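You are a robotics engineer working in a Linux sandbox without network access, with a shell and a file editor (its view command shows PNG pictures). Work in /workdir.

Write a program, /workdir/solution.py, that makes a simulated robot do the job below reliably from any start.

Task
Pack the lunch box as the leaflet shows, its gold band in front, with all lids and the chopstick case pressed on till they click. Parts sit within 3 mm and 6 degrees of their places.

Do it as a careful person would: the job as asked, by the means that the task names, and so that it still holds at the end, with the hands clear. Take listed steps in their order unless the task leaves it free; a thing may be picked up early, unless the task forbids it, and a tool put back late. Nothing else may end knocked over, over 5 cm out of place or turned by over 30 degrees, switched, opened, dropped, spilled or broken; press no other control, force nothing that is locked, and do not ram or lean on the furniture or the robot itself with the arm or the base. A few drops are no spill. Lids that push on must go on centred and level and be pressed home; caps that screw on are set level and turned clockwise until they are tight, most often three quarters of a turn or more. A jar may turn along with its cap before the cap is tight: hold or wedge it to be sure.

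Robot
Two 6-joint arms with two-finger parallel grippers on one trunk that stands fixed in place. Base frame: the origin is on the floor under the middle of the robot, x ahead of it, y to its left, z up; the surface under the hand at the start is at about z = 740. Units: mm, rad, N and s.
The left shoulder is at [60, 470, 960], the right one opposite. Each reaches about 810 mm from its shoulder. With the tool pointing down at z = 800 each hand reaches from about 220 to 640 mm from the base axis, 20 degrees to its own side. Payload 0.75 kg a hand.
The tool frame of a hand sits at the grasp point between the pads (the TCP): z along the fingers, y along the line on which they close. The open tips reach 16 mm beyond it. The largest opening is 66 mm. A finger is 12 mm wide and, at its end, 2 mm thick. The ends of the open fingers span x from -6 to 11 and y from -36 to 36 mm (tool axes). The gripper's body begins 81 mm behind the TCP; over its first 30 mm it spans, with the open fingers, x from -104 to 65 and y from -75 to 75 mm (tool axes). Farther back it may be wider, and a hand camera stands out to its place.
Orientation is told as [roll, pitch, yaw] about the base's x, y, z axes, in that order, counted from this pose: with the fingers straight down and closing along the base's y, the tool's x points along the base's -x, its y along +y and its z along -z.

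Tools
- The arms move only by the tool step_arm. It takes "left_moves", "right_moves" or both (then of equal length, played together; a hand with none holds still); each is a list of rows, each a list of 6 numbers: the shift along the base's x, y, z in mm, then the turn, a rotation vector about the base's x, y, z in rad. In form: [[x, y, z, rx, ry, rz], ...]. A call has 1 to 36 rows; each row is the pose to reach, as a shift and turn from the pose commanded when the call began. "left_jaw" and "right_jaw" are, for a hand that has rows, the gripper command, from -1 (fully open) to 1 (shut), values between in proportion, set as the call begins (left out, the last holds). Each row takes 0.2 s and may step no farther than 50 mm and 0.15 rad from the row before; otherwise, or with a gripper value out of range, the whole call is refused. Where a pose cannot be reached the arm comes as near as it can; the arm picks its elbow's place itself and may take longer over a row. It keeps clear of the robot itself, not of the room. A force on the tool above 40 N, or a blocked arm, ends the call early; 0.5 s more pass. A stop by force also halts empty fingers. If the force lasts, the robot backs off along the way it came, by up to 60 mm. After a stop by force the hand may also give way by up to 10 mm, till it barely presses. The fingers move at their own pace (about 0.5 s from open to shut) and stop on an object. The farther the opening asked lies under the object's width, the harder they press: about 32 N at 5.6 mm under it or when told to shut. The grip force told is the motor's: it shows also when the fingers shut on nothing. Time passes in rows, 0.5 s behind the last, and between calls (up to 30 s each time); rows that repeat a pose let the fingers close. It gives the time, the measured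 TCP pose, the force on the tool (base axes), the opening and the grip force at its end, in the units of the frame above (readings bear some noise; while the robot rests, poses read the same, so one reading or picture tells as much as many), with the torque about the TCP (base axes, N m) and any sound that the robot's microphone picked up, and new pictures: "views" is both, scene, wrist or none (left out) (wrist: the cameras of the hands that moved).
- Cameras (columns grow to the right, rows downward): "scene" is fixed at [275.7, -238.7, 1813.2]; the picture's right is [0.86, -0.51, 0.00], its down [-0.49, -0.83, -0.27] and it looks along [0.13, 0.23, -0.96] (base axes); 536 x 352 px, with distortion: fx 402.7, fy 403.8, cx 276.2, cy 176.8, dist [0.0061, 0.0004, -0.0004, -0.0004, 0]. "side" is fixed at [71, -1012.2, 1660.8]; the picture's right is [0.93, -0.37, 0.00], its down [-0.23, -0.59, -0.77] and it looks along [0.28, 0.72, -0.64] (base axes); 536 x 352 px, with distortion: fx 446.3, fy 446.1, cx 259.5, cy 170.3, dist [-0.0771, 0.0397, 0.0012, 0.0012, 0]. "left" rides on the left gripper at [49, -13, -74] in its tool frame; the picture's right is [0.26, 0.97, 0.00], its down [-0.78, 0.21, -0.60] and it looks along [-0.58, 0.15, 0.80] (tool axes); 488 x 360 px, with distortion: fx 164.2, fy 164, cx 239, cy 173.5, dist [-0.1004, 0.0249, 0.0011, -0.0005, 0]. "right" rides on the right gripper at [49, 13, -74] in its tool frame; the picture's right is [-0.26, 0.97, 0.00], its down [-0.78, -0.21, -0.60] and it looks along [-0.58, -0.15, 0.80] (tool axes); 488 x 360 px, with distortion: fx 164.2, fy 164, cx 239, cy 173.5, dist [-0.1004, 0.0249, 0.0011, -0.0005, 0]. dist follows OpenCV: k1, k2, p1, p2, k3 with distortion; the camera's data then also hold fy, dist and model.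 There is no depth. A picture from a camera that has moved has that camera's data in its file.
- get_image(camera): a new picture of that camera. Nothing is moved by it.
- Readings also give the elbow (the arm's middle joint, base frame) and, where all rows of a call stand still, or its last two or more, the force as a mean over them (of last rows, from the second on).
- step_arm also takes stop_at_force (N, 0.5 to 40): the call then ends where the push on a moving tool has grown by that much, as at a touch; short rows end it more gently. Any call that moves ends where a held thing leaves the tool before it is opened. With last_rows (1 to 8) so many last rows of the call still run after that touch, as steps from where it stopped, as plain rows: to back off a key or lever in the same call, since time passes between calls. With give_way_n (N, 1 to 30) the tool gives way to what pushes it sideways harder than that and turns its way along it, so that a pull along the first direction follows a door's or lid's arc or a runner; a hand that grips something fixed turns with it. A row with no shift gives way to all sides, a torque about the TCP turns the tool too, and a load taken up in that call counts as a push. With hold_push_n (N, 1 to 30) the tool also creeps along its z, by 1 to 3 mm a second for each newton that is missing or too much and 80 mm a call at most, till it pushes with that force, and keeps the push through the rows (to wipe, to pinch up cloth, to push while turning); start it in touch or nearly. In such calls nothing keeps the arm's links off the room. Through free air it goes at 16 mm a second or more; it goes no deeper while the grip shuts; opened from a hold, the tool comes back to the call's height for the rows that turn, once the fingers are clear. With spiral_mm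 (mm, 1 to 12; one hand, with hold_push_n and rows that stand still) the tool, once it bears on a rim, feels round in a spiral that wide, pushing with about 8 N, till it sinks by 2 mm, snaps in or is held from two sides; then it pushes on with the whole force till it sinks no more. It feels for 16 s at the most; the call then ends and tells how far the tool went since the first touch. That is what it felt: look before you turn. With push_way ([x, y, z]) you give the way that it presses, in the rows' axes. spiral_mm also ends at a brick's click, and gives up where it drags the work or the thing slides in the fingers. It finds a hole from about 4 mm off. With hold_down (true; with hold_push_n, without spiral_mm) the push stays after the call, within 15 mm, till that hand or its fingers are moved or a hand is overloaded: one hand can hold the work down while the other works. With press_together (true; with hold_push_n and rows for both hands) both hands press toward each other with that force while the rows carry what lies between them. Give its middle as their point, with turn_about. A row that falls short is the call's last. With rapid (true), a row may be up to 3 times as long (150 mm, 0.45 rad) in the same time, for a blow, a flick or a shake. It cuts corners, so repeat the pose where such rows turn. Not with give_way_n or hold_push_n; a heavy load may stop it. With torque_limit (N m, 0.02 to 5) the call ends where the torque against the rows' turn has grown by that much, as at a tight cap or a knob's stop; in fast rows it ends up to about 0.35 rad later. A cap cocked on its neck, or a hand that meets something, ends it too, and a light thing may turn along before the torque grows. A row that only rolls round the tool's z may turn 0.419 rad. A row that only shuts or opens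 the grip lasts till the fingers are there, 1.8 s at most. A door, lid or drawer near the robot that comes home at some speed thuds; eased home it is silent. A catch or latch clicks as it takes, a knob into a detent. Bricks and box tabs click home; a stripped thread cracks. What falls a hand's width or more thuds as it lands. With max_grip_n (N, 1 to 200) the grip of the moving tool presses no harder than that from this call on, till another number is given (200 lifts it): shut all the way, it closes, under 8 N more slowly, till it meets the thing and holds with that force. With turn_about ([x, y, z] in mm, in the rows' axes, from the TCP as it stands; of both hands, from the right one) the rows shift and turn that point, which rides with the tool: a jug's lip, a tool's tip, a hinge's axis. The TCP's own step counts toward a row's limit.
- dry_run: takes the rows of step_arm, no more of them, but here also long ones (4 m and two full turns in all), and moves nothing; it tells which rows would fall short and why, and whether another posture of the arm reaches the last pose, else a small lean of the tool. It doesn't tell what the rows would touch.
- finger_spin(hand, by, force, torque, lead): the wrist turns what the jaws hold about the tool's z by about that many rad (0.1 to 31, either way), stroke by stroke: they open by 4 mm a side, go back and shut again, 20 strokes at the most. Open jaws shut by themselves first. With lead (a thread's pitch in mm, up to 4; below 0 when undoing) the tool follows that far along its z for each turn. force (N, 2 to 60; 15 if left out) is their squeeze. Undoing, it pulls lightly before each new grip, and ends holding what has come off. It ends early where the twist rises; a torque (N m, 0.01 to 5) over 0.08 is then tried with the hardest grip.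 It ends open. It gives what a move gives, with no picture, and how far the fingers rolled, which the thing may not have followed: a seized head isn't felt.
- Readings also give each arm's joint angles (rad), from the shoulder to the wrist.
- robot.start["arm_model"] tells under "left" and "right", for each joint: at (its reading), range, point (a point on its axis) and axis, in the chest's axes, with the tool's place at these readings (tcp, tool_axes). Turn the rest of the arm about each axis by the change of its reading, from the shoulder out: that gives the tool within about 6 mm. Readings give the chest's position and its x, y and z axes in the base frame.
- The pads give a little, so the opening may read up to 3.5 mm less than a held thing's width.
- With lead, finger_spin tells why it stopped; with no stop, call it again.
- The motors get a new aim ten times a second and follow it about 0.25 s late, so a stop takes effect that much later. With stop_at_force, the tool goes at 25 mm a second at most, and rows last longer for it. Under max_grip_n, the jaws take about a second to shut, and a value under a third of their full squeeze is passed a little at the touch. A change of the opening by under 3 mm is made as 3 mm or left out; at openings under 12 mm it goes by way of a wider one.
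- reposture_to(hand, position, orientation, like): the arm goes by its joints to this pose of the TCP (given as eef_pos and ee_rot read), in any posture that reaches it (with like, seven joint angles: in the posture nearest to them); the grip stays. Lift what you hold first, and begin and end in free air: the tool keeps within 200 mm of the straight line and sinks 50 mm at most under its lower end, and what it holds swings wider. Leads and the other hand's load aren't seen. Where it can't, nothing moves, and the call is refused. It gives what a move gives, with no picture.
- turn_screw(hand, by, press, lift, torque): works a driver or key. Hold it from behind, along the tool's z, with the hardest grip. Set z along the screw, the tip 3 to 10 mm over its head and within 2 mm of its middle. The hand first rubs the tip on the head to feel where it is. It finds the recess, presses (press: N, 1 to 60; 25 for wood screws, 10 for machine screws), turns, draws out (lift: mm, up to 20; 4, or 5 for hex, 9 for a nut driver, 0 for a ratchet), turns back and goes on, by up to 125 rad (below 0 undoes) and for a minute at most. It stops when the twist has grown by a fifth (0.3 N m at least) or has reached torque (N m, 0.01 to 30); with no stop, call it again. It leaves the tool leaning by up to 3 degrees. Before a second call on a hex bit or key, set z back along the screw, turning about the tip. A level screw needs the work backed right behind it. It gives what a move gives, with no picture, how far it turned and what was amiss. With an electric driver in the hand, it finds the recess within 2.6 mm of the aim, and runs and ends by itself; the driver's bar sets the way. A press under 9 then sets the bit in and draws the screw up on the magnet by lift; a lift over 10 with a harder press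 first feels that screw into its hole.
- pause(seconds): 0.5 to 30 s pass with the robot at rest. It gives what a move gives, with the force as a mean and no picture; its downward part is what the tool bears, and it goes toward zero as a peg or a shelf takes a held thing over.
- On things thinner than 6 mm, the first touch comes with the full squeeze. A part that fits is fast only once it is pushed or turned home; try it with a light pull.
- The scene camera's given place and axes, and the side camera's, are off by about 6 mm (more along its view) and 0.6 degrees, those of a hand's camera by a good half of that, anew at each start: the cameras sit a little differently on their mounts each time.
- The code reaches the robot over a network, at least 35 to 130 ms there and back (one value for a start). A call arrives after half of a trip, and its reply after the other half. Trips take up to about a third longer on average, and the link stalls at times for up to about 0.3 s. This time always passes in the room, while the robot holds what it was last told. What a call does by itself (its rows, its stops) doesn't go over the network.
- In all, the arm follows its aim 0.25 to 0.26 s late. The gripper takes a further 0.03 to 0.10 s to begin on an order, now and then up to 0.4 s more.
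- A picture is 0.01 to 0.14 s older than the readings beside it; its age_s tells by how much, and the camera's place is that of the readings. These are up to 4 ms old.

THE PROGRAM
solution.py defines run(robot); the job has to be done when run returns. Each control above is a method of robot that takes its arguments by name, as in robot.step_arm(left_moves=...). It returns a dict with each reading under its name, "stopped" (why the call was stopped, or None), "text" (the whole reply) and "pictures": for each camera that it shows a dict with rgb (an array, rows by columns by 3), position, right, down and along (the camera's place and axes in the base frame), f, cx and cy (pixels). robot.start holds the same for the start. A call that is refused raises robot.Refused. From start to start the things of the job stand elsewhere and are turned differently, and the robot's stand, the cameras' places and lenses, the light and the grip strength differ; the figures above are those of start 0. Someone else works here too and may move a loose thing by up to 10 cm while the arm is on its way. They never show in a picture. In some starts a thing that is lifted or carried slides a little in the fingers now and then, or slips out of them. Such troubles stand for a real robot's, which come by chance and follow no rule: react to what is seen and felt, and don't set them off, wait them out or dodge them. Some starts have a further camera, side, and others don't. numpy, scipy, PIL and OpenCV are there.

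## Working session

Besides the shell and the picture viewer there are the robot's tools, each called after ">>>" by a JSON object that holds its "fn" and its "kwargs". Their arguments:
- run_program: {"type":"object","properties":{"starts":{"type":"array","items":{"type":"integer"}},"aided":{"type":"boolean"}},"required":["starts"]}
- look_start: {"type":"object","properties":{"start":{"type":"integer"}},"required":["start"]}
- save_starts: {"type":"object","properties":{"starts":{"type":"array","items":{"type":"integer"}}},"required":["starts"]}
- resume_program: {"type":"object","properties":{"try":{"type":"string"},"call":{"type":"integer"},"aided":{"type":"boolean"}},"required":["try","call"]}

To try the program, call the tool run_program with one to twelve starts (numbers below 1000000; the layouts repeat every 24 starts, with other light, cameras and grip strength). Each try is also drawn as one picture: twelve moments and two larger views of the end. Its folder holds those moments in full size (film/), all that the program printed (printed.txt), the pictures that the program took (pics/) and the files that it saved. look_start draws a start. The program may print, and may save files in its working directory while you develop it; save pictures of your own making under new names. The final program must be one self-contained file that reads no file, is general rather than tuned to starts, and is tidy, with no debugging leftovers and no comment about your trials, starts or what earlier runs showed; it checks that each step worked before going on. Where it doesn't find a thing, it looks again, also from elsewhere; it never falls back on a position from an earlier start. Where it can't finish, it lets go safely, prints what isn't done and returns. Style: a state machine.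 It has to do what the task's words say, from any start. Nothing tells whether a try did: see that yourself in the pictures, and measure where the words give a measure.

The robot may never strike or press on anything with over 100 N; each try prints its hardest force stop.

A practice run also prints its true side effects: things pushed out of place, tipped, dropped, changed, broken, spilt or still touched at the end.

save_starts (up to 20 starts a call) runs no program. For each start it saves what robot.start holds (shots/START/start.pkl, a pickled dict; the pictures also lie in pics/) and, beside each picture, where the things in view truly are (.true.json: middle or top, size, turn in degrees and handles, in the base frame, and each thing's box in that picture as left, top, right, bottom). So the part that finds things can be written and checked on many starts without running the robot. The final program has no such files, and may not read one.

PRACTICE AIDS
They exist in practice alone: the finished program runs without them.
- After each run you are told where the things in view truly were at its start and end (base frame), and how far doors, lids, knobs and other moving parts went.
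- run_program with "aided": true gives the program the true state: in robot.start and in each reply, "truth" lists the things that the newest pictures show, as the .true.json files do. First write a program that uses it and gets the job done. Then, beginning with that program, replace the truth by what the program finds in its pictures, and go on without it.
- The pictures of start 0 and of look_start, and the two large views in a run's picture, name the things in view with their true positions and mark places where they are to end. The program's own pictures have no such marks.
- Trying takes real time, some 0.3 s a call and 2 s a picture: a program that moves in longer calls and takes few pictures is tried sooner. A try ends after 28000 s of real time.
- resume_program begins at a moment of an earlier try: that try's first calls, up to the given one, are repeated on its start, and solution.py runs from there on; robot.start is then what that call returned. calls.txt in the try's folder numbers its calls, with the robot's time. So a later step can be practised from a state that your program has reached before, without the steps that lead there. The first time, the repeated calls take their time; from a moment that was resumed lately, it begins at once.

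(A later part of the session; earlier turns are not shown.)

```bash
cd /workdir && cp -r src tmp/src_024 2>/dev/null; ls src tmp runs | head -120; wc -l src/*.py; cat src/build.sh src/final.sh; cat tmp/ed.py
```

```text
runs:
004_start10
006_start58
008_start33
008_start9
010_start9
011_start0
011_start23
011_start9
012_start3
013_start3
014_start7
015_start7
016_start7
017_start7
018_start3
018_start7
019_start7
020_start7
021_start12
021_start7
022_start18
022_start7
023_start17
023_start18
024_start18
024_start5
024_start6

src:
a_base.py
b_arm.py
build.sh
c_view.py
d_box.py
e_parts.py
f_scene.py
final.sh
g_plan.py
h_job.py

tmp:
a.png
b.png
b1.py
b2.py
b3.py
b4.py
c.png
c1.py
c8.npy
chick.py
d.png
d2.py
dev_solution.py
dims.py
dn.py
dn2.py
dn3.py
e1.pkl
e1.py
e2.pkl
e2.py
e22.py
e22b.py
e23.py
e24.py
e25.py
e26.py
e27.py
e3.py
e3b.py
e3c.py
e4.py
e5.py
e6.py
e7.py
e_008_start33_left.png
e_008_start33_right.png
e_008_start9_left.png
e_008_start9_right.png
ed.py
f5.py
fing.py
fitleaf.py
geo.py
hd.py
hd2.py
ins.pkl
ins.py
ins2.py
ins3.py
j1.py
j2.py
jl.py
k1.py
leaf.py
lid1.py
lid2.py
m0.png
m1.png
m1.py
m2.png
mont.py
moved.py
nd.py
nd2.py
ov.py
pan2.png
pan3.png
pan4.png
pan6.png
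pan7.png
pan8.png
pl.py
placed.py
q.py
q2.py
rel.py
rep.py
   107 src/a_base.py
   236 src/b_arm.py
   275 src/c_view.py
   181 src/d_box.py
   217 src/e_parts.py
   172 src/f_scene.py
   213 src/g_plan.py
   649 src/h_job.py
  2050 total
#!/bin/sh
cd /workdir/src; cat [a-z]_*.py > ../core.py
#!/bin/sh
cd /workdir/src; python - <<'P'
import glob,re
parts=[''.join(l for l in open(f) if not l.rstrip().endswith('#dbg')).strip('\n') for f in sorted(glob.glob('[a-z]_*.py'))]
open('/workdir/final.py','w').write('\n\n\n'.join(parts)+'\n')
P
python -c "import sys; sys.path.insert(0,'/workdir'); import final"; grep -n "say(\|extra\[\|remember" /workdir/final.py; wc /workdir/final.py
import os
os.chdir('/workdir/src')
def sub(f,*pairs):
    s=open(f).read()
    for a,b in pairs:
        assert s.count(a)==1,(f,a,s.count(a)); s=s.replace(a,b)
    open(f,'w').write(s)
def cut(f,a,b,new):
    s=open(f).read(); i=s.index(a); j=s.index(b,i) if b else len(s); open(f,'w').write(s[:i]+new+s[j:])
```

```bash
cd /workdir && cat src/h_job.py
```

```text
# ---------------------------------------------------------------- the job

SURVEY = {"left": ((300, 80), (330, 290), (560, 250)), "right": ((300, -130), (300, -380), (540, -330))}


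def is_bare(view, spot):
    """Whether the view shows no part at this spot of the tray."""
    pixels = view.project(spot + lathe((5, 0), (12, 0)))
    return all(sample(colour(view), pixels).mean() < 0.15 for colour in (is_yellow, is_kimchi, is_brown, is_green, is_black))


def flaw_of(part, off):
    """What is amiss with a part that has this pose in its place's frame, if anything; tries make it less strict."""
    kind = part.kind
    if kind.snaps and not part.clicked:
        return "is not clicked home"
    shift = abs(off[0][1]) if kind.slots else length(off[0][:2])
    turned = 0.0 if kind in (CUP, CUP_LID) else abs(wrap(yaw_of(off), 2 * np.pi if kind.edible else np.pi))
    if shift > (min(1.3 + 0.15 * part.tries, 2.4) if kind.round else 3.0) or turned > 0.075:
        return f"is {shift:.1f} mm and {np.degrees(turned):.0f} degrees off its place"
    return None


class Job:
    """The state machine: each state is a method that gives the next."""

    def __init__(self, robot):
        self.robot = robot
        self.arms = [Arm(robot, "left"), Arm(robot, "right")]
        self.arm = self.arms[0]                     # the one at work
        self.scene = self.station = None
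        self.part = self.plan = None                # the part in work, and how it is moved
        self.lie = self.seat = None                 # that move's start and goal, in the frames that they go with
        self.box_ready = self.goal_checked = False
        self.slides = self.stops = 0

    def run(self):
        state = self.survey
        state = getattr(self, 'resume', state) #dbg
        while state is not None:
            say('STATE', state.__name__, self.part.kind.name if self.part else '') #dbg
            remember(self, state) #dbg
            try:
                state = state()
            except Stopped:
                state = self.recover
            except (Failed, self.robot.Refused) as failure:
                print(f"Giving up: {failure}.")
                say('FAILED', failure) #dbg
                state = self.finish

    @property
    def start(self):
        """The pose from which the part in work is taken, as that part was last seen."""
        return compose(self.part.pose, self.lie)

    @property
    def goal(self):
        """The pose in which it is put down, as the box or the part under it was last seen."""
        return compose(self.plan.base.pose if self.plan.base else self.scene.box, self.seat)

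    @property
    def held_point(self):
        """The held part's origin, in the tool's axes."""
        return inverse(self.plan.grip)[0]

    # ---- moving

    def use(self, arm):
        """Get the other hand out of this one's way."""
        for other in self.arms:
            if other is not arm and distance(other.pose, rest_pose(other)) > 20:
                self.arm = other
                travel(other, rest_pose(other))
        self.arm = arm

    def above(self, tool, grip=None, room=10.0):
        """A tool pose raised till the hand, and the part that it has by this grip, clear all that stands about."""
        lowest = apply(tool, hand_points(OPEN))[:, 2].min()
        if grip is not None:
            lowest = min(lowest, apply(compose(tool, inverse(grip)), block(self.part.kind.size))[:, 2].min())
            lowest -= self.part.place[0][2] * self.part.clicked
        return raised(tool, self.scene.top([self.part]) + room - lowest)

    def nearest_first(self, point):
        """The arms, with an empty hand before a full one and otherwise the nearer first."""
        return sorted(self.arms, key=lambda arm: (arm.shut, length(point - arm.shoulder)))

    def holding(self):
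        if self.part is None or self.plan is None or self.plan.arm is None:
            return False
        width = self.part.kind.pinch[0]
        return self.plan.arm.shut and 0.7 * width - 1.5 < self.plan.arm.width < width + 6

    def let_go(self, width):
        """Open the fingers to this width, and draw the hand straight up."""
        arm = self.arm
        tool = arm.pose
        arm.grip(width, rows=4)
        arm.move(raised(tool, 22), pace=7)
        arm.move(self.above(tool, room=25.0), pace=20)
        arm.grip(OPEN)

    def drag(self, grip, path):
        """Pinch a wall from above, slide its owner through these poses and let go; tells whether there was a wall."""
        arm, tools = self.arm, [compose(pose, grip) for pose in path]
        arm.settle(raised(tools[0], 30), within=2.0)
        arm.move(tools[0], pace=10)
        arm.grip(0, rows=5)
        held = arm.width > 0.7
        say('wall', arm.width) #dbg
        if held:
            arm.move(*tools[1:], pace=14)
            arm.move(nudged(tools[-1], np.clip(difference(tools[-1], arm.pose), -8, 8) * [1, 1, 0, 0, 0, 1]), pace=5)
        self.let_go(18)
        return held

    def touch(self, arm, spots, clear):
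        """Touch one of these spots with the fingertips, if a look shows it clear, to correct the heights read."""
        self.use(arm)
        for spot in sorted(spots, key=lambda point: length(point - arm.shoulder)):
            toward = arm.shoulder - spot
            turns = [hand_turn(np.arctan2(toward[1], toward[0]), lean) for lean in np.arange(0, 0.45, 0.05)]
            pose = next((pose for pose in ((spot - tool @ TIP, tool) for tool in turns) if arm.margin(raised(pose, 70)) > 3), None)
            if pose is None:
                continue
            travel(arm, raised(pose, 62))
            if not clear(arm.look(), spot):
                say('not clear', spot) #dbg
                continue
            arm.grip(0)
            arm.settle(raised(pose, 50), within=2.0)
            arm.move(raised(pose, 5), pace=7)
            arm.sink(11, 7.0, step=2.0)
            gap = apply(arm.pose, TIP + [[5, 0, 0], [-5, 0, 0]])[:, 2].min() - spot[2]
            say('level', arm.side, round(gap, 2), spot) #dbg
            if abs(gap) < 5:
                arm.level(spot, gap)
            arm.move(raised(pose, 70))
            arm.grip(OPEN)
            return

    # ---- looking

    def look_over(self, arm, point, height=300.0, roll=0.0):
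        self.use(arm)
        travel(arm, view_pose(arm, point, height, back=30.0, roll=roll))
        return arm.look()

    def see_box(self, view, spread=4.0, least=0.65):
        """Follow the box in this view; tells whether it is seen about where it was."""
        fit = fit_box(view, self.scene.box, [spread, spread, 0.4, 0.002, 0.002, spread / 150])
        say('box', view.arm.side, difference(fit.pose, self.scene.box)[[0, 1, 2, 5]] * [1, 1, 1, 100], round(fit.support, 2), fit.count) #dbg
        if fit.support < least or fit.count < 16:
            return False
        self.scene.move_box(flat_pose(*fit.pose[0][:2], TABLE, yaw_of(fit.pose)))
        return True

    def see_part(self, part, view, spread=4.0, least=0.6):
        """Follow a part in this view, by its skin or else its outline; tells whether it is seen about where it was."""
        fit = fit_part(part.kind, [view], part.pose, (spread, 0.5, 0.003, spread / 100),
                       neighbours=self.scene.twins(part, part.pose))
        say('part', part.kind.name, view.arm.side, difference(fit.pose, part.pose)[[0, 1, 2, 5]] * [1, 1, 1, 100], round(fit.support, 2), fit.count) #dbg
        pose = fit.pose if fit.support >= least and fit.count >= 15 else None
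        if part.skin is not None and length(view.camera[0] - part.pose[0]) < 220:
            found, match = fit_skin(part.kind, part.skin, view, part.pose, 7.0, held=False)
            say('skin', part.kind.name, difference(found, part.pose)[[0, 1, 5]] * [1, 1, 100], round(match, 2)) #dbg
            if match > 0.5 or (match > 0.3 and distance(found, fit.pose) < 2.5 and swivel(found, part.pose) < 0.1):
                pose = found
        if pose is not None:
            self.scene.put(part, upright(part.kind, pose, part.pose[0][2]))
        return pose is not None

    def see_start(self, view, spread, least=0.6):
        """Follow the part that is to be taken, and the box if it lies in that; tells whether the plan still suits."""
        before = self.part.pose
        if self.scene.is_in_box(self.part):
            self.see_box(view, spread)
        return self.see_part(self.part, view, spread, least) and swivel(self.part.pose, before) < 0.15

    def see_neighbours(self, view):
        """Make sure of the small parts round the one in work; tells whether they all still stand where they stood."""
        for other in self.scene.parts:
            before = other.pose
            if (other.kind.round and other is not self.part and not self.scene.is_in_box(other)
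                    and distance(before, self.part.pose) < 160
                    and view.shows(view.project(apply(before, other.kind.corners))).mean() > 0.8
                    and not self.see_part(other, view, least=0.4)):
                self.find_part(other)
                if distance(other.pose, before) > 6:
                    return False
        return True

    def see_held(self, view):
        """Measure the grip on the part in work, and leave that part out of the view."""
        plan, part, kind = self.plan, self.part, self.part.kind
        pose = expected = compose(view.tool, inverse(plan.grip))
        match = 0.0
        if part.skin is not None:
            pose, match = fit_skin(kind, part.skin, view, expected, 7.0, held=True)
        if match < 0.45:
            twins = self.scene.twins(part, expected) if kind is CUP_LID else ()
            fit = fit_held(kind, view, expected, apply(plan.grip, PAD), twins)
            pose = fit.pose if fit.support > 0.5 and fit.count >= 12 else expected
            match = round(fit.support, 2), fit.count #dbg
        say('held', difference(compose(inverse(expected), pose), flat_pose(0, 0, 0)) * [1, 1, 1, 100, 100, 100], match, view.width) #dbg
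        plan.grip = compose(inverse(pose), view.tool)
        view.hide(apply(pose, block(CLIP if kind is BOX_LID else kind.size)), view.hidden)

    def see_goal(self, view, spread):
        """Follow what the held part is to go in or on; tells whether that is seen about where it was."""
        base = self.plan.base
        if base is self.scene.lid:
            return self.see_part(base, view, spread)
        if beyond(self.goal[0], self.scene.box, BOX) > 0:
            return True
        seen = self.see_box(view, spread, 0.3 if self.part.kind is BOX_LID else 0.65)
        return (base is not None and self.see_part(base, view, 1.5 if seen else spread)) or seen

    def find_box(self):
        """Look for the box from above, with one hand and then with the other."""
        for arm, roll in itertools.product(self.nearest_first(self.scene.box[0]), (0.0, 0.8)):
            view = self.look_over(arm, self.scene.box[0], 330.0, roll * arm.sign)
            if self.see_box(view):
                return
            guess = search_box(view, self.scene.box[0][:2] - 300, self.scene.box[0][:2] + 300)
            if guess is not None:
                fit = fit_box(view, aligned(guess, self.scene.box), [15, 15, 1, 0.003, 0.003, 0.1], (16, 10, 6, 4, 2.5))
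                if fit.support > 0.65:
                    self.scene.move_box(flat_pose(*fit.pose[0][:2], TABLE, yaw_of(fit.pose)))
                    return
        raise Failed("the lunch box is not found again")

    def find_part(self, part):
        """Look for a part round where it was, then all over the table."""
        views = []
        near = [(self.nearest_first(part.pose[0])[0], part.pose[0], 150.0)]
        far = [(arm, np.r_[spot, TABLE], 600.0) for arm in self.arms for spot in SURVEY[arm.side]]
        for (arm, spot, span), roll in itertools.product(near + far, (0.0, 1.2, -1.2)):
            views = views[-8:] + [self.look_over(arm, spot, 260.0, roll)]
            low, high = np.maximum(part.pose[0][:2] - span, WORK_LOW), np.minimum(part.pose[0][:2] + span, WORK_HIGH)
            pose = next(self.scene.candidates(part, views, low, high), None)
            if pose is not None:
                self.scene.put(part, (pose[0], part.pose[1]) if part.kind.round else aligned(pose, part.pose))
                return
        raise Failed(f"the {part.kind.name} is not found again")

    # ---- states: getting ready

    def survey(self):
        """Calibrate the arms, and find all the parts."""
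        for self.arm in self.arms:
            self.arm.restart()
            travel(self.arm, rest_pose(self.arm))
        box, views = calibrate_arms(self.arms)
        extra['cal'] = [(a.offset, a.mount, a.base) for a in self.arms]; extra['box'] = box #dbg
        for roll in (0.0, 1.0, -1.0):
            views += [self.look_over(arm, np.r_[spot, TABLE], 340.0, roll) for arm in self.arms for spot in SURVEY[arm.side]]
            scene = Scene(box, views)
            if scene.find_all(views):
                self.scene = scene
                return self.level_tray
        raise Failed("not all parts are found")

    def level_tray(self):
        tray = self.scene.tray
        self.touch(self.nearest_first(tray[0])[0], apply(tray, [[-34, 0, 4], [34, 0, 4]]), is_bare)
        return self.shift_tray if tray_is_in_the_way(self.scene, self.arms) else self.choose_station

    def shift_tray(self):
        """Draw the tray a little aside by its rim, and find its foods again."""
        scene = self.scene
        arm = self.nearest_first(scene.tray[0])[0]
        grip = min((pinching((1.5 - TRAY[0] / 2, 0, 10), yaw, 0) for yaw in (np.pi / 2, -np.pi / 2)),
                   key=lambda grip: strain(arm, compose(scene.tray, grip)))
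        self.use(arm)
        arm.grip(24)
        travel(arm, raised(compose(scene.tray, grip), 45))
        if self.drag(grip, [scene.tray, compose(scene.tray, flat_pose(-TRAY_SHIFT, 0, 0))]):
            scene.slide_tray(TRAY_SHIFT)
        view = self.look_over(arm, scene.tray[0], 280.0)
        for part in scene.of(CROQUETTE, CHICKEN, RICE):
            if not self.see_part(part, view):
                self.find_part(part)
        scene.place_supports()
        return self.choose_station

    def choose_station(self):
        self.station = plan_station(self.scene, self.arms)[1]
        if self.station is None:
            raise Failed("there is no room for the box within reach of both hands")
        return self.clear_way

    def clear_way(self):
        """Park the cups and their lids that stand where the box has to go."""
        path = plan_slide(self.scene, self.station)
        self.part = next((part for part in self.scene.of(CUP, CUP_LID) if part.pose[0][2] < TABLE + 2
                          and min(beyond(part.pose[0], box, BOX) for box in path) < 48), None)
        return self.approach if self.part else self.fetch_box

    def fetch_box(self):
        """Slide the box toward its station, held by a wall."""
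< truncated lines 303-353 >
...ose, BOX_LID.size) < 0:
            plan.base = scene.lid
        self.lie = compose(inverse(part.pose), plan.start)
        self.seat = compose(inverse(plan.base.pose if plan.base else scene.box), plan.goal)
        say('plan', plan.arm.side, round(plan.effort, 1), apply(plan.grip, PAD), np.round(np.degrees(np.arccos(-plan.grip[1][2, 2]))), plan.final) #dbg
        return True

    def approach(self):
        """Plan how to take the part, look over it and its neighbours, and measure it from above that grip."""
        part = self.part
        part.tries += 1
        if part.tries > 12:
            raise Failed(f"the {part.kind.name} does not get to its place")
        if not self.choose_transfer():
            if not self.box_ready or distance(self.scene.box, self.station) < 15:
                raise Failed(f"no hand can bring the {part.kind.name} to its place")
            self.box_ready, self.slides = False, 0
            return self.clear_way
        arm = self.plan.arm
        if not self.scene.is_in_box(part):
            view = self.look_over(arm, part.pose[0], 230.0)
            if not self.see_start(view, 4.0):
                return self.search_part
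            if part.kind.round and not self.see_neighbours(view):
                return self.approach
        self.use(arm)
        travel(arm, self.above(compose(self.start, self.plan.grip), room=20.0))
        return self.take if self.see_start(arm.look(), 3.0 if part.kind.round else 1.5) else self.search_part

    def search_part(self):
        self.find_part(self.part)
        return self.next_step

    def take(self):
        """Measure the part once more from just above it and grip it; lift it, unless it is all but in its place."""
        part, plan, arm = self.part, self.plan, self.arm
        kind, tool = part.kind, compose(self.start, plan.grip)
        solids = self.scene.solids([part, part.base] if part.clicked else [part])
        openings = [min(kind.pinch[0] + more, OPEN) for more in (20, 14, 9, 6)]
        opening = next((w for w in openings if clearance(apply(tool, hand_points(w)), solids) > 3), kind.pinch[0] + 4)
        rise = next(h for h in np.arange(kind.size[2] - kind.pinch[1] + 16, 200, 3)
                    if clearance(apply(raised(tool, h), hand_points(OPEN)), solids) > 3)
        arm.move(raised(tool, rise), pace=20)
        view = arm.look()
        if not self.see_start(view, 1.5, least=0.45):
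            return self.search_part
        if kind.edible:
            part.skin = skin_of(kind, view, part.pose)
        tool = compose(self.start, plan.grip)
        arm.grip(opening)
        arm.settle(raised(tool, rise), within=1.2)
        arm.move(raised(tool, 0.7), pace=8)
        arm.nudge(tool, PAD, within=1.0, tries=2)
        arm.grip(0, kind.squeeze, rows=9)
        say('gripped', arm.width, arm.reply[arm.side + '_grip_force'], difference(arm.pose, tool) * [1, 1, 1, 100, 100, 100]) #dbg
        if not self.holding():
            self.let_go(opening)
            return self.search_part
        astray = apply(inverse(self.start), apply(arm.pose, PAD)) - apply(plan.grip, PAD)
        closing = plan.grip[1][:, 1]
        plan.grip = plan.grip[0] + astray - (astray @ closing) * closing, plan.grip[1]
        arm.clicked = False
        if (plan.final and kind.round and part.clicked == kind.snaps and distance(self.start, self.goal) < 5
                and (not kind.edible or swivel(self.start, self.goal) < 0.06)):
            return self.ease_in
        arm.move(raised(tool, 20), pace=7)
        arm.move(self.above(tool, plan.grip), pace=20)
        return self.carry

    def vantage(self):
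        """Where the hand first looks at its goal from: over it, or aside so that the held part does not hide its base."""
        plan = self.plan
        hover = self.above(compose(self.goal, plan.grip), plan.grip, 45.0)
        spots = [(np.r_[(plan.base.pose[0] - hover[1] @ [30, y, 0])[:2], hover[0][2]], hover[1]) for y in (-60, 60) if plan.base]
        return max(spots + [hover], key=lambda pose: min(plan.arm.margin(pose), 0.0 if pose is hover else 50.0))

    def carry(self):
        """Bring the part over its goal, and measure both: first from afar, then from close by."""
        plan, arm = self.plan, self.plan.arm
        self.use(arm)
        hover = self.vantage()
        travel(arm, hover, hover[0][2], pace=25)
        for spread in (4.0, 1.2):
            view = arm.look()
            if not self.holding():
                return self.recover
            self.see_held(view)
            if not self.see_goal(view, spread) and not self.goal_checked:
                return self.search_goal
            self.goal_checked = True
            hover = self.above(compose(self.goal, plan.grip), plan.grip, 7.0)
            travel(arm, hover, arm.pose[0][2], pace=15)
            arm.settle(hover, self.held_point, tries=1 if spread > 2 else 4)
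        say('over', difference(compose(arm.pose, inverse(plan.grip)), compose(hover, inverse(plan.grip))) * [1, 1, 1, 100, 100, 100]) #dbg
        if self.part.kind.slots:
            return self.slot_in
        return self.set_on if self.part.kind.snaps and plan.final and not self.part.clicked else self.set_down

    def search_goal(self):
        """Look with the free hand whether what the held part is to go in or on has been moved."""
        scene = self.scene
        box, lid = scene.box, scene.lid.pose
        if self.plan.base is scene.lid and not scene.lid.packed:
            self.find_part(scene.lid)
            scene.lid.pose = lid if distance(scene.lid.pose, lid) < 5 else scene.lid.pose
        else:
            self.find_box()
            scene.move_box(box if distance(scene.box, box) < 5 else scene.box)
        self.goal_checked = True
        return self.carry if strain(self.plan.arm, compose(self.goal, self.plan.grip)) < np.inf else self.put_back

    def put_back(self):
        """Stand the held part where it was taken from."""
        plan, arm = self.plan, self.plan.arm
        tool = compose(self.start, plan.grip)
        self.use(arm)
        travel(arm, self.above(tool, plan.grip))
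        arm.settle(self.above(tool, plan.grip), self.held_point)
        arm.move(raised(tool, 12), pace=7)
        arm.sink(12, 5.0)
        self.let_go(self.part.kind.pinch[0] + 8)
        return self.next_step

    def try_again(self):
        """Lift a part that has met something on its way down."""
        self.part.tries += 1
        self.arm.move(self.above(self.arm.pose, self.plan.grip), pace=8)
        if self.part.tries > 12:
            raise Failed(f"the {self.part.kind.name} does not go in")
        return self.put_back if self.part.kind.round and self.part.tries % 3 == 0 else self.carry

    def ease_over(self, tries=6):
        """Bring the held part sideways right over its goal.  A cup or its lid keeps whatever yaw it has."""
        arm, goal = self.arm, self.goal
        if self.part.kind in (CUP, CUP_LID):
            goal = goal[0], compose(arm.pose, inverse(self.plan.grip))[1]
        arm.nudge(compose(goal, self.plan.grip), self.held_point, tries=tries)

    def short_of_goal(self):
        """How far the held part still is above its goal."""
        return apply(self.arm.pose, self.held_point)[2] - self.goal[0][2]

    def slot_in(self):
        """Dip one end of a divider into the box and lead it to the wall; then level it and rock it in between the ribs."""
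        part, plan, arm, goal = self.part, self.plan, self.arm, self.goal
        size, grip = part.kind.size[0], plan.grip

        def held(end, rise, inset, height):
            corner, tilt = np.array([end * size / 2, 0, 0]), rot_y(end * rise / size)
            return compose(compose(goal, (corner - tilt @ corner + [-end * inset, 0, height], tilt)), grip)
        nearer = np.sign(apply(inverse(goal), arm.shoulder)[0])
        end = max((nearer, -nearer), key=lambda end: min(arm.margin(held(end, 20, 4, 43)), 5))
        corner = apply(inverse(grip), [end * size / 2, 0, 0])
        arm.move(held(end, 20, 4, 58), pace=10)
        arm.settle(held(end, 20, 4, 58), corner, within=1.0)
        arm.move(held(end, 20, 4, 43), pace=5)
        arm.nudge(held(end, 20, -3.5, 43), corner, within=1.0, tries=3)
        arm.move(held(end, 0, -3.0, 45), pace=4)
        arm.nudge(held(end, 0, -2.0, 45), self.held_point, within=1.0, tries=3, lever=size / 2)
        arm.rock_down(self.short_of_goal() - 29, self.held_point, 3 * goal[1][:, 1])
        self.see_held(arm.look())
        if length(difference(plan.grip, grip)[3:]) > 0.05 or not self.holding():
            return self.recover
        arm.sink(self.short_of_goal() + 3, 8.0, step=4.0)
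        say('down', difference(compose(arm.pose, inverse(plan.grip)), self.goal) * [1, 1, 1, 100, 100, 100], arm.push) #dbg
        if self.short_of_goal() > 6:
            return self.try_again
        part.pose = goal
        arm.move(arm.pose)
        self.let_go(14)
        return self.inspect

    def set_down(self):
        self.arm.move(raised(compose(self.goal, self.plan.grip), 1.2), pace=7)
        return self.ease_in

    def ease_in(self):
        """Ease the held part sideways into its place, and let go."""
        part, goal = self.part, self.goal
        if self.plan.final:
            self.ease_over()
        say('down', difference(compose(self.arm.pose, inverse(self.plan.grip)), goal) * [1, 1, 1, 100, 100, 100], self.arm.push) #dbg
        self.scene.put(part, flat_pose(*goal[0], yaw_of(compose(self.arm.pose, inverse(self.plan.grip)))))
        self.let_go(part.kind.pinch[0] + (4 if self.scene.is_in_box(part) else 12))
        return self.inspect

    def set_on(self):
        """Lower a lid or the case till it bears on its seat, and press it home where the grip is firm enough."""
        part, plan, arm = self.part, self.plan, self.arm
        arm.move(raised(compose(self.goal, plan.grip), 9 if part.kind is CUP_LID else 11), pace=7)
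        self.ease_over()
        arm.sink(self.short_of_goal() + (part.kind is not CUP_LID), 5.0)
        say('down', difference(compose(arm.pose, inverse(plan.grip)), self.goal) * [1, 1, 1, 100, 100, 100], arm.push) #dbg
        if self.short_of_goal() > part.kind.proud + 3 and not arm.clicked:
            return self.try_again
        if part.kind is CUP_LID:
            part.base.pose = self.scene.place_of(part.base)
            self.ease_over(tries=3)
        elif not arm.clicked:
            arm.sink(self.short_of_goal() + 3, MOST_PUSH)
            say('pressed', difference(compose(arm.pose, inverse(plan.grip)), self.goal) * [1, 1, 1, 100, 100, 100], arm.push) #dbg
            arm.move(arm.pose)
        return self.release

    def release(self):
        part = self.part
        part.pose = raised(self.goal, part.kind.proud)
        self.let_go(part.kind.pinch[0] + 4)
        return self.inspect if self.note_click() else self.press

    def note_click(self):
        """Tells whether the part in work has just clicked home.  The box's lid and the case are then there for good."""
        part = self.part
        if not self.arm.clicked or not part.kind.snaps or part.clicked:
            return False
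        part.pose, part.clicked, part.packed = raised(part.pose, -part.kind.proud), True, not part.kind.round
        return True

    def press(self):
        """Press on the middle of a lid or the case with the shut fingers, till it clicks."""
        part, arm = self.part, self.arm
        if not self.see_part(part, arm.look(), 2.0, least=0.45):
            return self.search_part
        tool = compose(self.goal, self.plan.grip)[1]
        top = apply(part.pose, (CASE_SEAT if part.kind is BOX_LID else part.kind.size[2]) * UP)
        tool = top - tool @ TIP, tool
        arm.grip(0, rows=4)
        arm.move(raised(tool, 22), pace=15)
        arm.settle(raised(tool, 22))
        arm.move(raised(tool, 4), pace=6)
        arm.nudge(tool, TIP, within=0.8, tries=3)
        arm.sink(8, 5.0)
        say('contact', difference(arm.pose, tool)[:3], arm.push) #dbg
        if arm.pose[0][2] - tool[0][2] < 3 and not arm.clicked:
            arm.sink(part.kind.proud + 6, MOST_PUSH)
        say('pressed', difference(arm.pose, tool)[:3], arm.push) #dbg
        arm.move(raised(arm.pose, 12), pace=5)
        arm.move(self.above(tool, room=25.0))
        arm.grip(OPEN)
        self.note_click()
        return self.inspect

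    def inspect(self):
        """Measure the part where it has been put; it counts as packed only if that is its place."""
        part, scene = self.part, self.scene
        view = self.arm.look()
        if scene.is_in_box(part):
            self.see_box(view, 2.0)
        if not self.see_part(part, view, least=0.5) and not part.packed:
            return self.search_part
        if self.plan.final:
            part.flaw = flaw_of(part, compose(inverse(scene.place_of(part)), part.pose))
            say('PLACED', part.kind.name, compose(inverse(scene.place_of(part)), part.pose)[0], round(np.degrees(swivel(part.pose, scene.place_of(part))), 1), part.clicked, part.flaw) #dbg
            part.packed = part.flaw is None or part.tries >= 9 or part.packed
        return self.next_step

    # ---- states: when things go wrong, and the end

    def recover(self):
        """After a stop: go on with the part if it is still in the hand, else look for it."""
        part, arm = self.part, self.arm
        self.stops += 1
        if self.stops > 12 or self.scene is None:
            raise Failed("a hand keeps running into something")
        if self.holding() and arm is self.plan.arm:
            return self.release if arm.clicked and part.kind.snaps else self.try_again
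        if part and arm.shut and arm is self.plan.arm:
            self.note_click()
            part.pose = flat_pose(*arm.pose[0][:2], TABLE, yaw_of(compose(arm.pose, inverse(self.plan.grip))))
        elif arm.shut:
            arm.grip(18, rows=4)
        arm.move(raised(arm.pose, max(self.above(arm.pose, room=25.0)[0][2] - arm.pose[0][2], 10.0)), pace=12)
        arm.grip(OPEN)
        arm.restart()
        if self.holding():
            return self.carry
        if not self.scene.lid.clicked:
            self.find_box()
        return self.search_part if part else self.next_step

    def finish(self):
        """Put back what a hand still holds, draw the hands clear, and tell what is not done."""
        with contextlib.suppress(Stopped, self.robot.Refused):
            if self.holding():
                self.put_back()
        for arm in self.arms:
            with contextlib.suppress(Stopped, self.robot.Refused):
                if arm.shut:
                    arm.grip(arm.width + 12)
                travel(arm, rest_pose(arm))
        for part in self.scene.parts if self.scene else leaflet():
            if part.flaw or not part.packed:
                print(f"Not done: the {part.kind.name} {part.flaw or 'is not packed'}.")


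def run(robot):
    Job(robot).run()
```

```bash
cd /workdir && sed -n 300,356p src/h_job.py; cat src/e_parts.py
```

```text
    def fetch_box(self):
        """Slide the box toward its station, held by a wall."""
        scene = self.scene
        self.slides += 1
        path = plan_slide(scene, self.station)
        arm, grip, count = plan_drag(scene, self.arms, path)
        if self.slides > 8 or arm is None:
            raise Failed("the box cannot be brought within reach")
        self.use(arm)
        arm.grip(30)
        before = scene.box
        travel(arm, raised(compose(scene.box, grip), 45))
        if not self.see_box(arm.look()):
            self.find_box()
        if distance(scene.box, before) > 8 or swivel(scene.box, before) > 0.06:
            arm.grip(OPEN)
            return self.clear_way
        self.use(arm)
        travel(arm, raised(compose(scene.box, grip), 45), height=0.0)
        if self.drag(grip, [scene.box] + path[:count]):
            scene.move_box(path[count - 1])
        self.find_box()
        say('station error', difference(scene.box, self.station)[[0, 1, 5]] * [1, 1, 57]) #dbg
        there = distance(scene.box, self.station) < 4 + 2 * self.slides and swivel(scene.box, self.station) < 0.07
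        return self.level_box if there else self.clear_way

    def level_box(self):
        self.box_ready = True
        if not self.scene.parts[0].packed:
            for arm in sorted(self.arms, key=lambda arm: arm is not self.arm):
                self.touch(arm, apply(self.scene.box, [[x, y, WALL] for x in (-55, 55) for y in (-30, 30)]),
                           lambda view, spot: self.see_box(view))
        return self.next_step

    # ---- states: one part after the other

    def next_step(self):
        if not self.box_ready:
            return self.clear_way if self.station else self.choose_station
        self.part = next((part for part in self.scene.parts if not part.packed), None)
        return self.approach if self.part else self.finish

    def choose_transfer(self):
        """Plan the next move of the part in work; tells whether there is one."""
        part, scene = self.part, self.scene
        plan, direct = plan_route(scene, self.arms, part, [scene.place_of(part)] if self.box_ready else parking(scene, part))
        self.plan, self.goal_checked = plan, False
        if plan.arm is None:
            return False
        plan.final = direct and self.box_ready
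        if plan.final:
            plan.base = None if part.clicked else part.base
        elif beyond(plan.goal[0], scene.lid.pose, BOX_LID.size) < 0:
            plan.base = scene.lid
        self.lie = compose(inverse(part.pose), plan.start)
        self.seat = compose(inverse(plan.base.pose if plan.base else scene.box), plan.goal)
# ---------------------------------------------------------------- the parts, and how they look

def ramp(values, start, end):
    return np.clip((values - start) / (end - start), 0, 1).astype(np.float32)


def is_red(view):
    return ramp(view.hues()[0], 0.45, 0.7)


def is_green(view):
    warm, cool = view.hues()
    return ramp(warm, -0.2, -0.4) * ramp(cool, -0.3, -0.5)


def is_yellow(view):
    warm, cool = view.hues()
    return ramp(cool, -0.45, -0.65) * ramp(warm, 0.55, 0.4) * ramp(warm, -0.2, -0.05)


def is_brown(view):
    return ramp(view.hues()[0], 0.35, 0.55) * ramp(view.colours()[0], 1.0, 0.75)


def is_kimchi(view):
    return ramp(view.hues()[0], 0.22, 0.42) * ramp(view.colours()[0], 0.55, 0.85)


def is_white(view):
    return ramp(view.colours().min(0), 0.7, 1.05)


def is_black(view):
    return ramp(view.colours().max(0), 0.62, 0.42)


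def redness(view):
    red, green, _ = view.colours()
    return red - 1.2 * green


def greenness(view):
    red, green, blue = view.colours()
    return 2 * green - red - blue


def yellowness(view):
    red, green, blue = view.colours()
    return (red + green) / 2 - blue


def brownness(view):
    red, _, blue = view.colours()
    return red - 1.3 * blue


def whiteness(view):
    return view.colours().min(0)


def rim_light(view):
    grey = whiteness(view)
    return 2 * cv2.morphologyEx(grey, cv2.MORPH_TOPHAT, cv2.getStructuringElement(cv2.MORPH_ELLIPSE, (5, 5)))


@dataclass(eq=False)
class Kind:
    """A sort of part.  Its frame lies in the middle of its underside, x along its length."""
    name: str
    size: tuple
    colour: callable            # view -> 1 where the picture has its colour, else 0
    patch: tuple                # length, width and height of the level patch that has this colour
    edges: callable             # view -> image that falls across its outline
    corners: np.ndarray         # of the convex body whose silhouette is that outline
    roughness: float            # pixels by which its true outline strays
    pinch: tuple                # width and height at which the pads hold it
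    squeeze: float              # N
    proud: float = 0.0          # how far it stands above its seat before it clicks

    @property
    def round(self):
        return self.size[0] == self.size[1]

    @property
    def edible(self):
        return self in (CROQUETTE, CHICKEN, RICE)

    @property
    def slots(self):
        return self in (LONG_DIVIDER, SHORT_DIVIDER)

    @property
    def snaps(self):
        return self in (CUP_LID, BOX_LID, CASE)

    def outline(self, eye):
        outline = hull_outline(self.corners, eye)
        if self is BOX_LID:
            return outline[(abs(outline[:, 0, 1]) > 11) | (outline[:, 0, 2] < 20)]
        return outline[outline[:, 0, 2] > 9.9] if self is CUP_LID else outline


LONG_DIVIDER = Kind("long divider", (218, 4, 46), is_red, (218, 14, 32),
                    redness, block((218, 4, 46), 10), 0.4, (4, 35), 200)
SHORT_DIVIDER = Kind("short divider", (163, 4, 46), is_red, (163, 14, 32),
                     redness, block((163, 4, 46), 10), 0.4, (4, 35), 200)
CROQUETTE = Kind("croquette", (44, 44, 26), is_yellow, (44, 44, 14),
                 yellowness, lathe((16, 1), (21.1, 6), (22.7, 13), (21.1, 20), (16, 25)), 0.8, (42, 13.5), 3.5)
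CHICKEN = Kind("chicken bite", (41, 41, 32), is_brown, (41, 41, 16),
               brownness, lathe((15.5, 1), (20, 7), (22, 16), (20, 25), (15.5, 31)), 1.5, (39, 15.5), 3.5)
RICE = Kind("rice roll", (44, 44, 23), is_white, (42, 42, 23),
            whiteness, lathe((20.7, 23)), 0.4, (43, 18), 3)
CUP = Kind("kimchi cup", (41, 41, 28), is_kimchi, (31, 31, 22),
           rim_light, lathe((19.9, 28)), 0.5, (40, 21), 5)
CUP_LID = Kind("cup lid", (47, 47, 10), is_green, (47, 47, 7),
               greenness, lathe((23.4, 0), (23.4, 10)), 0.4, (47, 7), 7, 1.5)
BOX_LID = Kind("box lid", (236, 181, 35), is_black, (70, 28, 24),
               View.darkness, block((70, 28, 35), 12), 0.4, (28, 22), 200, 2.0)
CASE = Kind("chopstick case", (190, 18, 18), is_yellow, (190, 18, 12),
            yellowness, block((190, 18, 18), 18), 0.4, (18, 14), 200, 5.0)
CASE_SEAT = 28.0                # height of the clip's floor over the lid's underside


@dataclass(eq=False)
class Part:
    kind: Kind
    place: tuple                # where the leaflet has it, in the frame of its base
    base: object = None         # the part that it is pressed onto, if that is not the box
    pose: tuple = None          # where it was last seen
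    skin: np.ndarray = None     # the pattern on a food's top
    clicked: bool = False
    packed: bool = False
    flaw: str = None            # what was still amiss when it was left as it is
    tries: int = 0


def leaflet():
    """The parts in the order of the leaflet's steps."""
    floor, back, front, inner, outer = 4.0, 42.25, -42.25, 30.5, 81.5
    places = [(LONG_DIVIDER, 0, 0, floor, 0), (SHORT_DIVIDER, 0, 0, floor, np.pi / 2),
              (CROQUETTE, -inner, back, floor, 0), (CROQUETTE, -outer, back, floor, 0),
              (CHICKEN, outer, back, floor, 0), (CHICKEN, inner, back, floor, 0),
              (RICE, -inner, front, floor, 0), (RICE, -outer, front, floor, 0),
              (CUP, inner, front, floor, 0), (CUP, outer, front, floor, 0)]
    parts = [Part(kind, flat_pose(*place)) for kind, *place in places]
    parts += [Part(CUP_LID, flat_pose(0, 0, 22.0), cup) for cup in parts[-2:]] + [Part(BOX_LID, flat_pose(0, 0, 46.0))]
    return parts + [Part(CASE, flat_pose(0, 0, CASE_SEAT), parts[-1])]


def fit_edges(kind, views, pose, spread, reaches, neighbours, pivot=(0, 0, 0)):
    """Fit a part's outline where these neighbours do not blur it."""
    sights = [Sight(view, kind.edges(view), kind.outline, view.hidden.copy(), kind is CUP) for view in views]
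    for sight, other in itertools.product(sights, neighbours):
        sight.view.hide(apply(other.pose, other.kind.corners), sight.hidden, margin=1)
    reaches = [max(reach, 3 * kind.roughness) for reach in reaches]
    return fit_outline(sights, pose, spread, reaches, 0.06, kind.roughness, pivot)


def fit_part(kind, views, pose, spread, reaches=(8, 4, 2.5), neighbours=()):
    """Fit a part that stands; spread is how far the pose may be off across, in height, in tilt and in yaw.

    A divider may always lean in its slot, and the outline of a round part tells neither tilt nor yaw.
    """
    across, height, tilt, yaw = spread
    turns = [1e-3, 1e-3, 1e-4] if kind.round else [max(tilt, 0.05 * kind.slots), tilt, yaw]
    return fit_edges(kind, views, pose, [across, across, height] + turns, reaches, neighbours)


def fit_held(kind, view, pose, pads, neighbours):
    """Fit a part that is held at this point of it.  One with flat sides can only slide and pivot between the pads."""
    fits, whole = [], replace(kind, corners=block(kind.size) * [1, 0.82, 1]) if kind.slots else kind
    for slide, pivot, reaches in ((1.5, 0.04, (12, 7, 4, 2.5)), (5.0, 0.2, (24, 16, 10, 6, 4, 2.5))):
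        spread = [3.0, 3.0, slide, 1e-3, 1e-3, 1e-4] if kind.round else [slide, 0.3, slide, 0.003, pivot, 0.002]
        fits.append(fit_edges(whole, [view], pose, spread, reaches, neighbours, pads))
    say('  fits', [(round(f.support, 2), f.count) for f in fits]) #dbg
    return fits[1] if fits[1].support > fits[0].support + 0.12 and not kind.edible else fits[0]


def upright(kind, pose, height):
    """The level pose, with its underside at this height, that has a part's grip where a leaning pose has it."""
    return flat_pose(*apply(pose, kind.pinch[1] * UP)[:2], height, yaw_of(pose))


def skin_of(kind, view, pose, half=11.9):
    """The fine pattern on a food's top, in a square of the food's frame."""
    points = apply(pose, grid_points((-half, -half), (half + 0.1, half + 0.1), 0.7, kind.size[2] - 1.0))
    pixels = view.project(points).astype(np.float32)
    patch = np.log(cv2.remap(view.rgb, pixels[..., 0], pixels[..., 1], cv2.INTER_CUBIC).clip(0) + 25)
    return cv2.GaussianBlur(patch, (0, 0), 1.0) - cv2.GaussianBlur(patch, (0, 0), 4.0)


def fit_skin(kind, skin, view, pose, across, held):
    """Where a food with this skin lies, at most across from a pose, and how well it matches.

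    A held food may hang lower, and is squeezed between the pads.
    """
    closing = pose[1].T @ view.tool[1][:, 1]
    squeeze = 1 - view.width / kind.size[0] if held else 0.0
    spread = np.array([1.5, 2.0] if held else [0.2, 0.1])

    def seen(step, half=11.9):
        squash = np.eye(3) - (squeeze + step[4] / 20) * np.outer(closing, closing)
        return skin_of(kind, view, compose(pose, (np.r_[step[:2], step[3]], squash @ rot_z(step[2] / 20))), half)

    def misses(step):
        pattern = seen(step)
        return np.r_[14 * (pattern / length(pattern) - skin / length(skin)).ravel(), step[3:] / spread]
    trials = []
    for yaw in np.radians(np.arange(-180, 180, 5)):
        match = cv2.matchTemplate(seen(np.array([0, 0, 20 * yaw, 0, 0]), 11.9 + across), skin, cv2.TM_CCOEFF_NORMED)
        spot = 0.7 * np.array(np.unravel_index(match.argmax(), match.shape)) - across
        trials.append((match.max(), np.r_[rot_z(yaw)[:2, :2] @ spot, 20 * yaw, 0, 0]))
    step = max(trials, key=lambda trial: trial[0])[1]
    for _ in range(10):
        slope = np.array([(misses(step + 0.25 * e) - misses(step - 0.25 * e)) / 0.5 for e in np.eye(5)]).T
        step = step - np.linalg.lstsq(slope, misses(step), rcond=None)[0].clip(-1, 1)
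    return compose(pose, flat_pose(step[0], step[1], step[3], step[2] / 20)), 1 - length(misses(step)[:-2] / 14) ** 2 / 2
```

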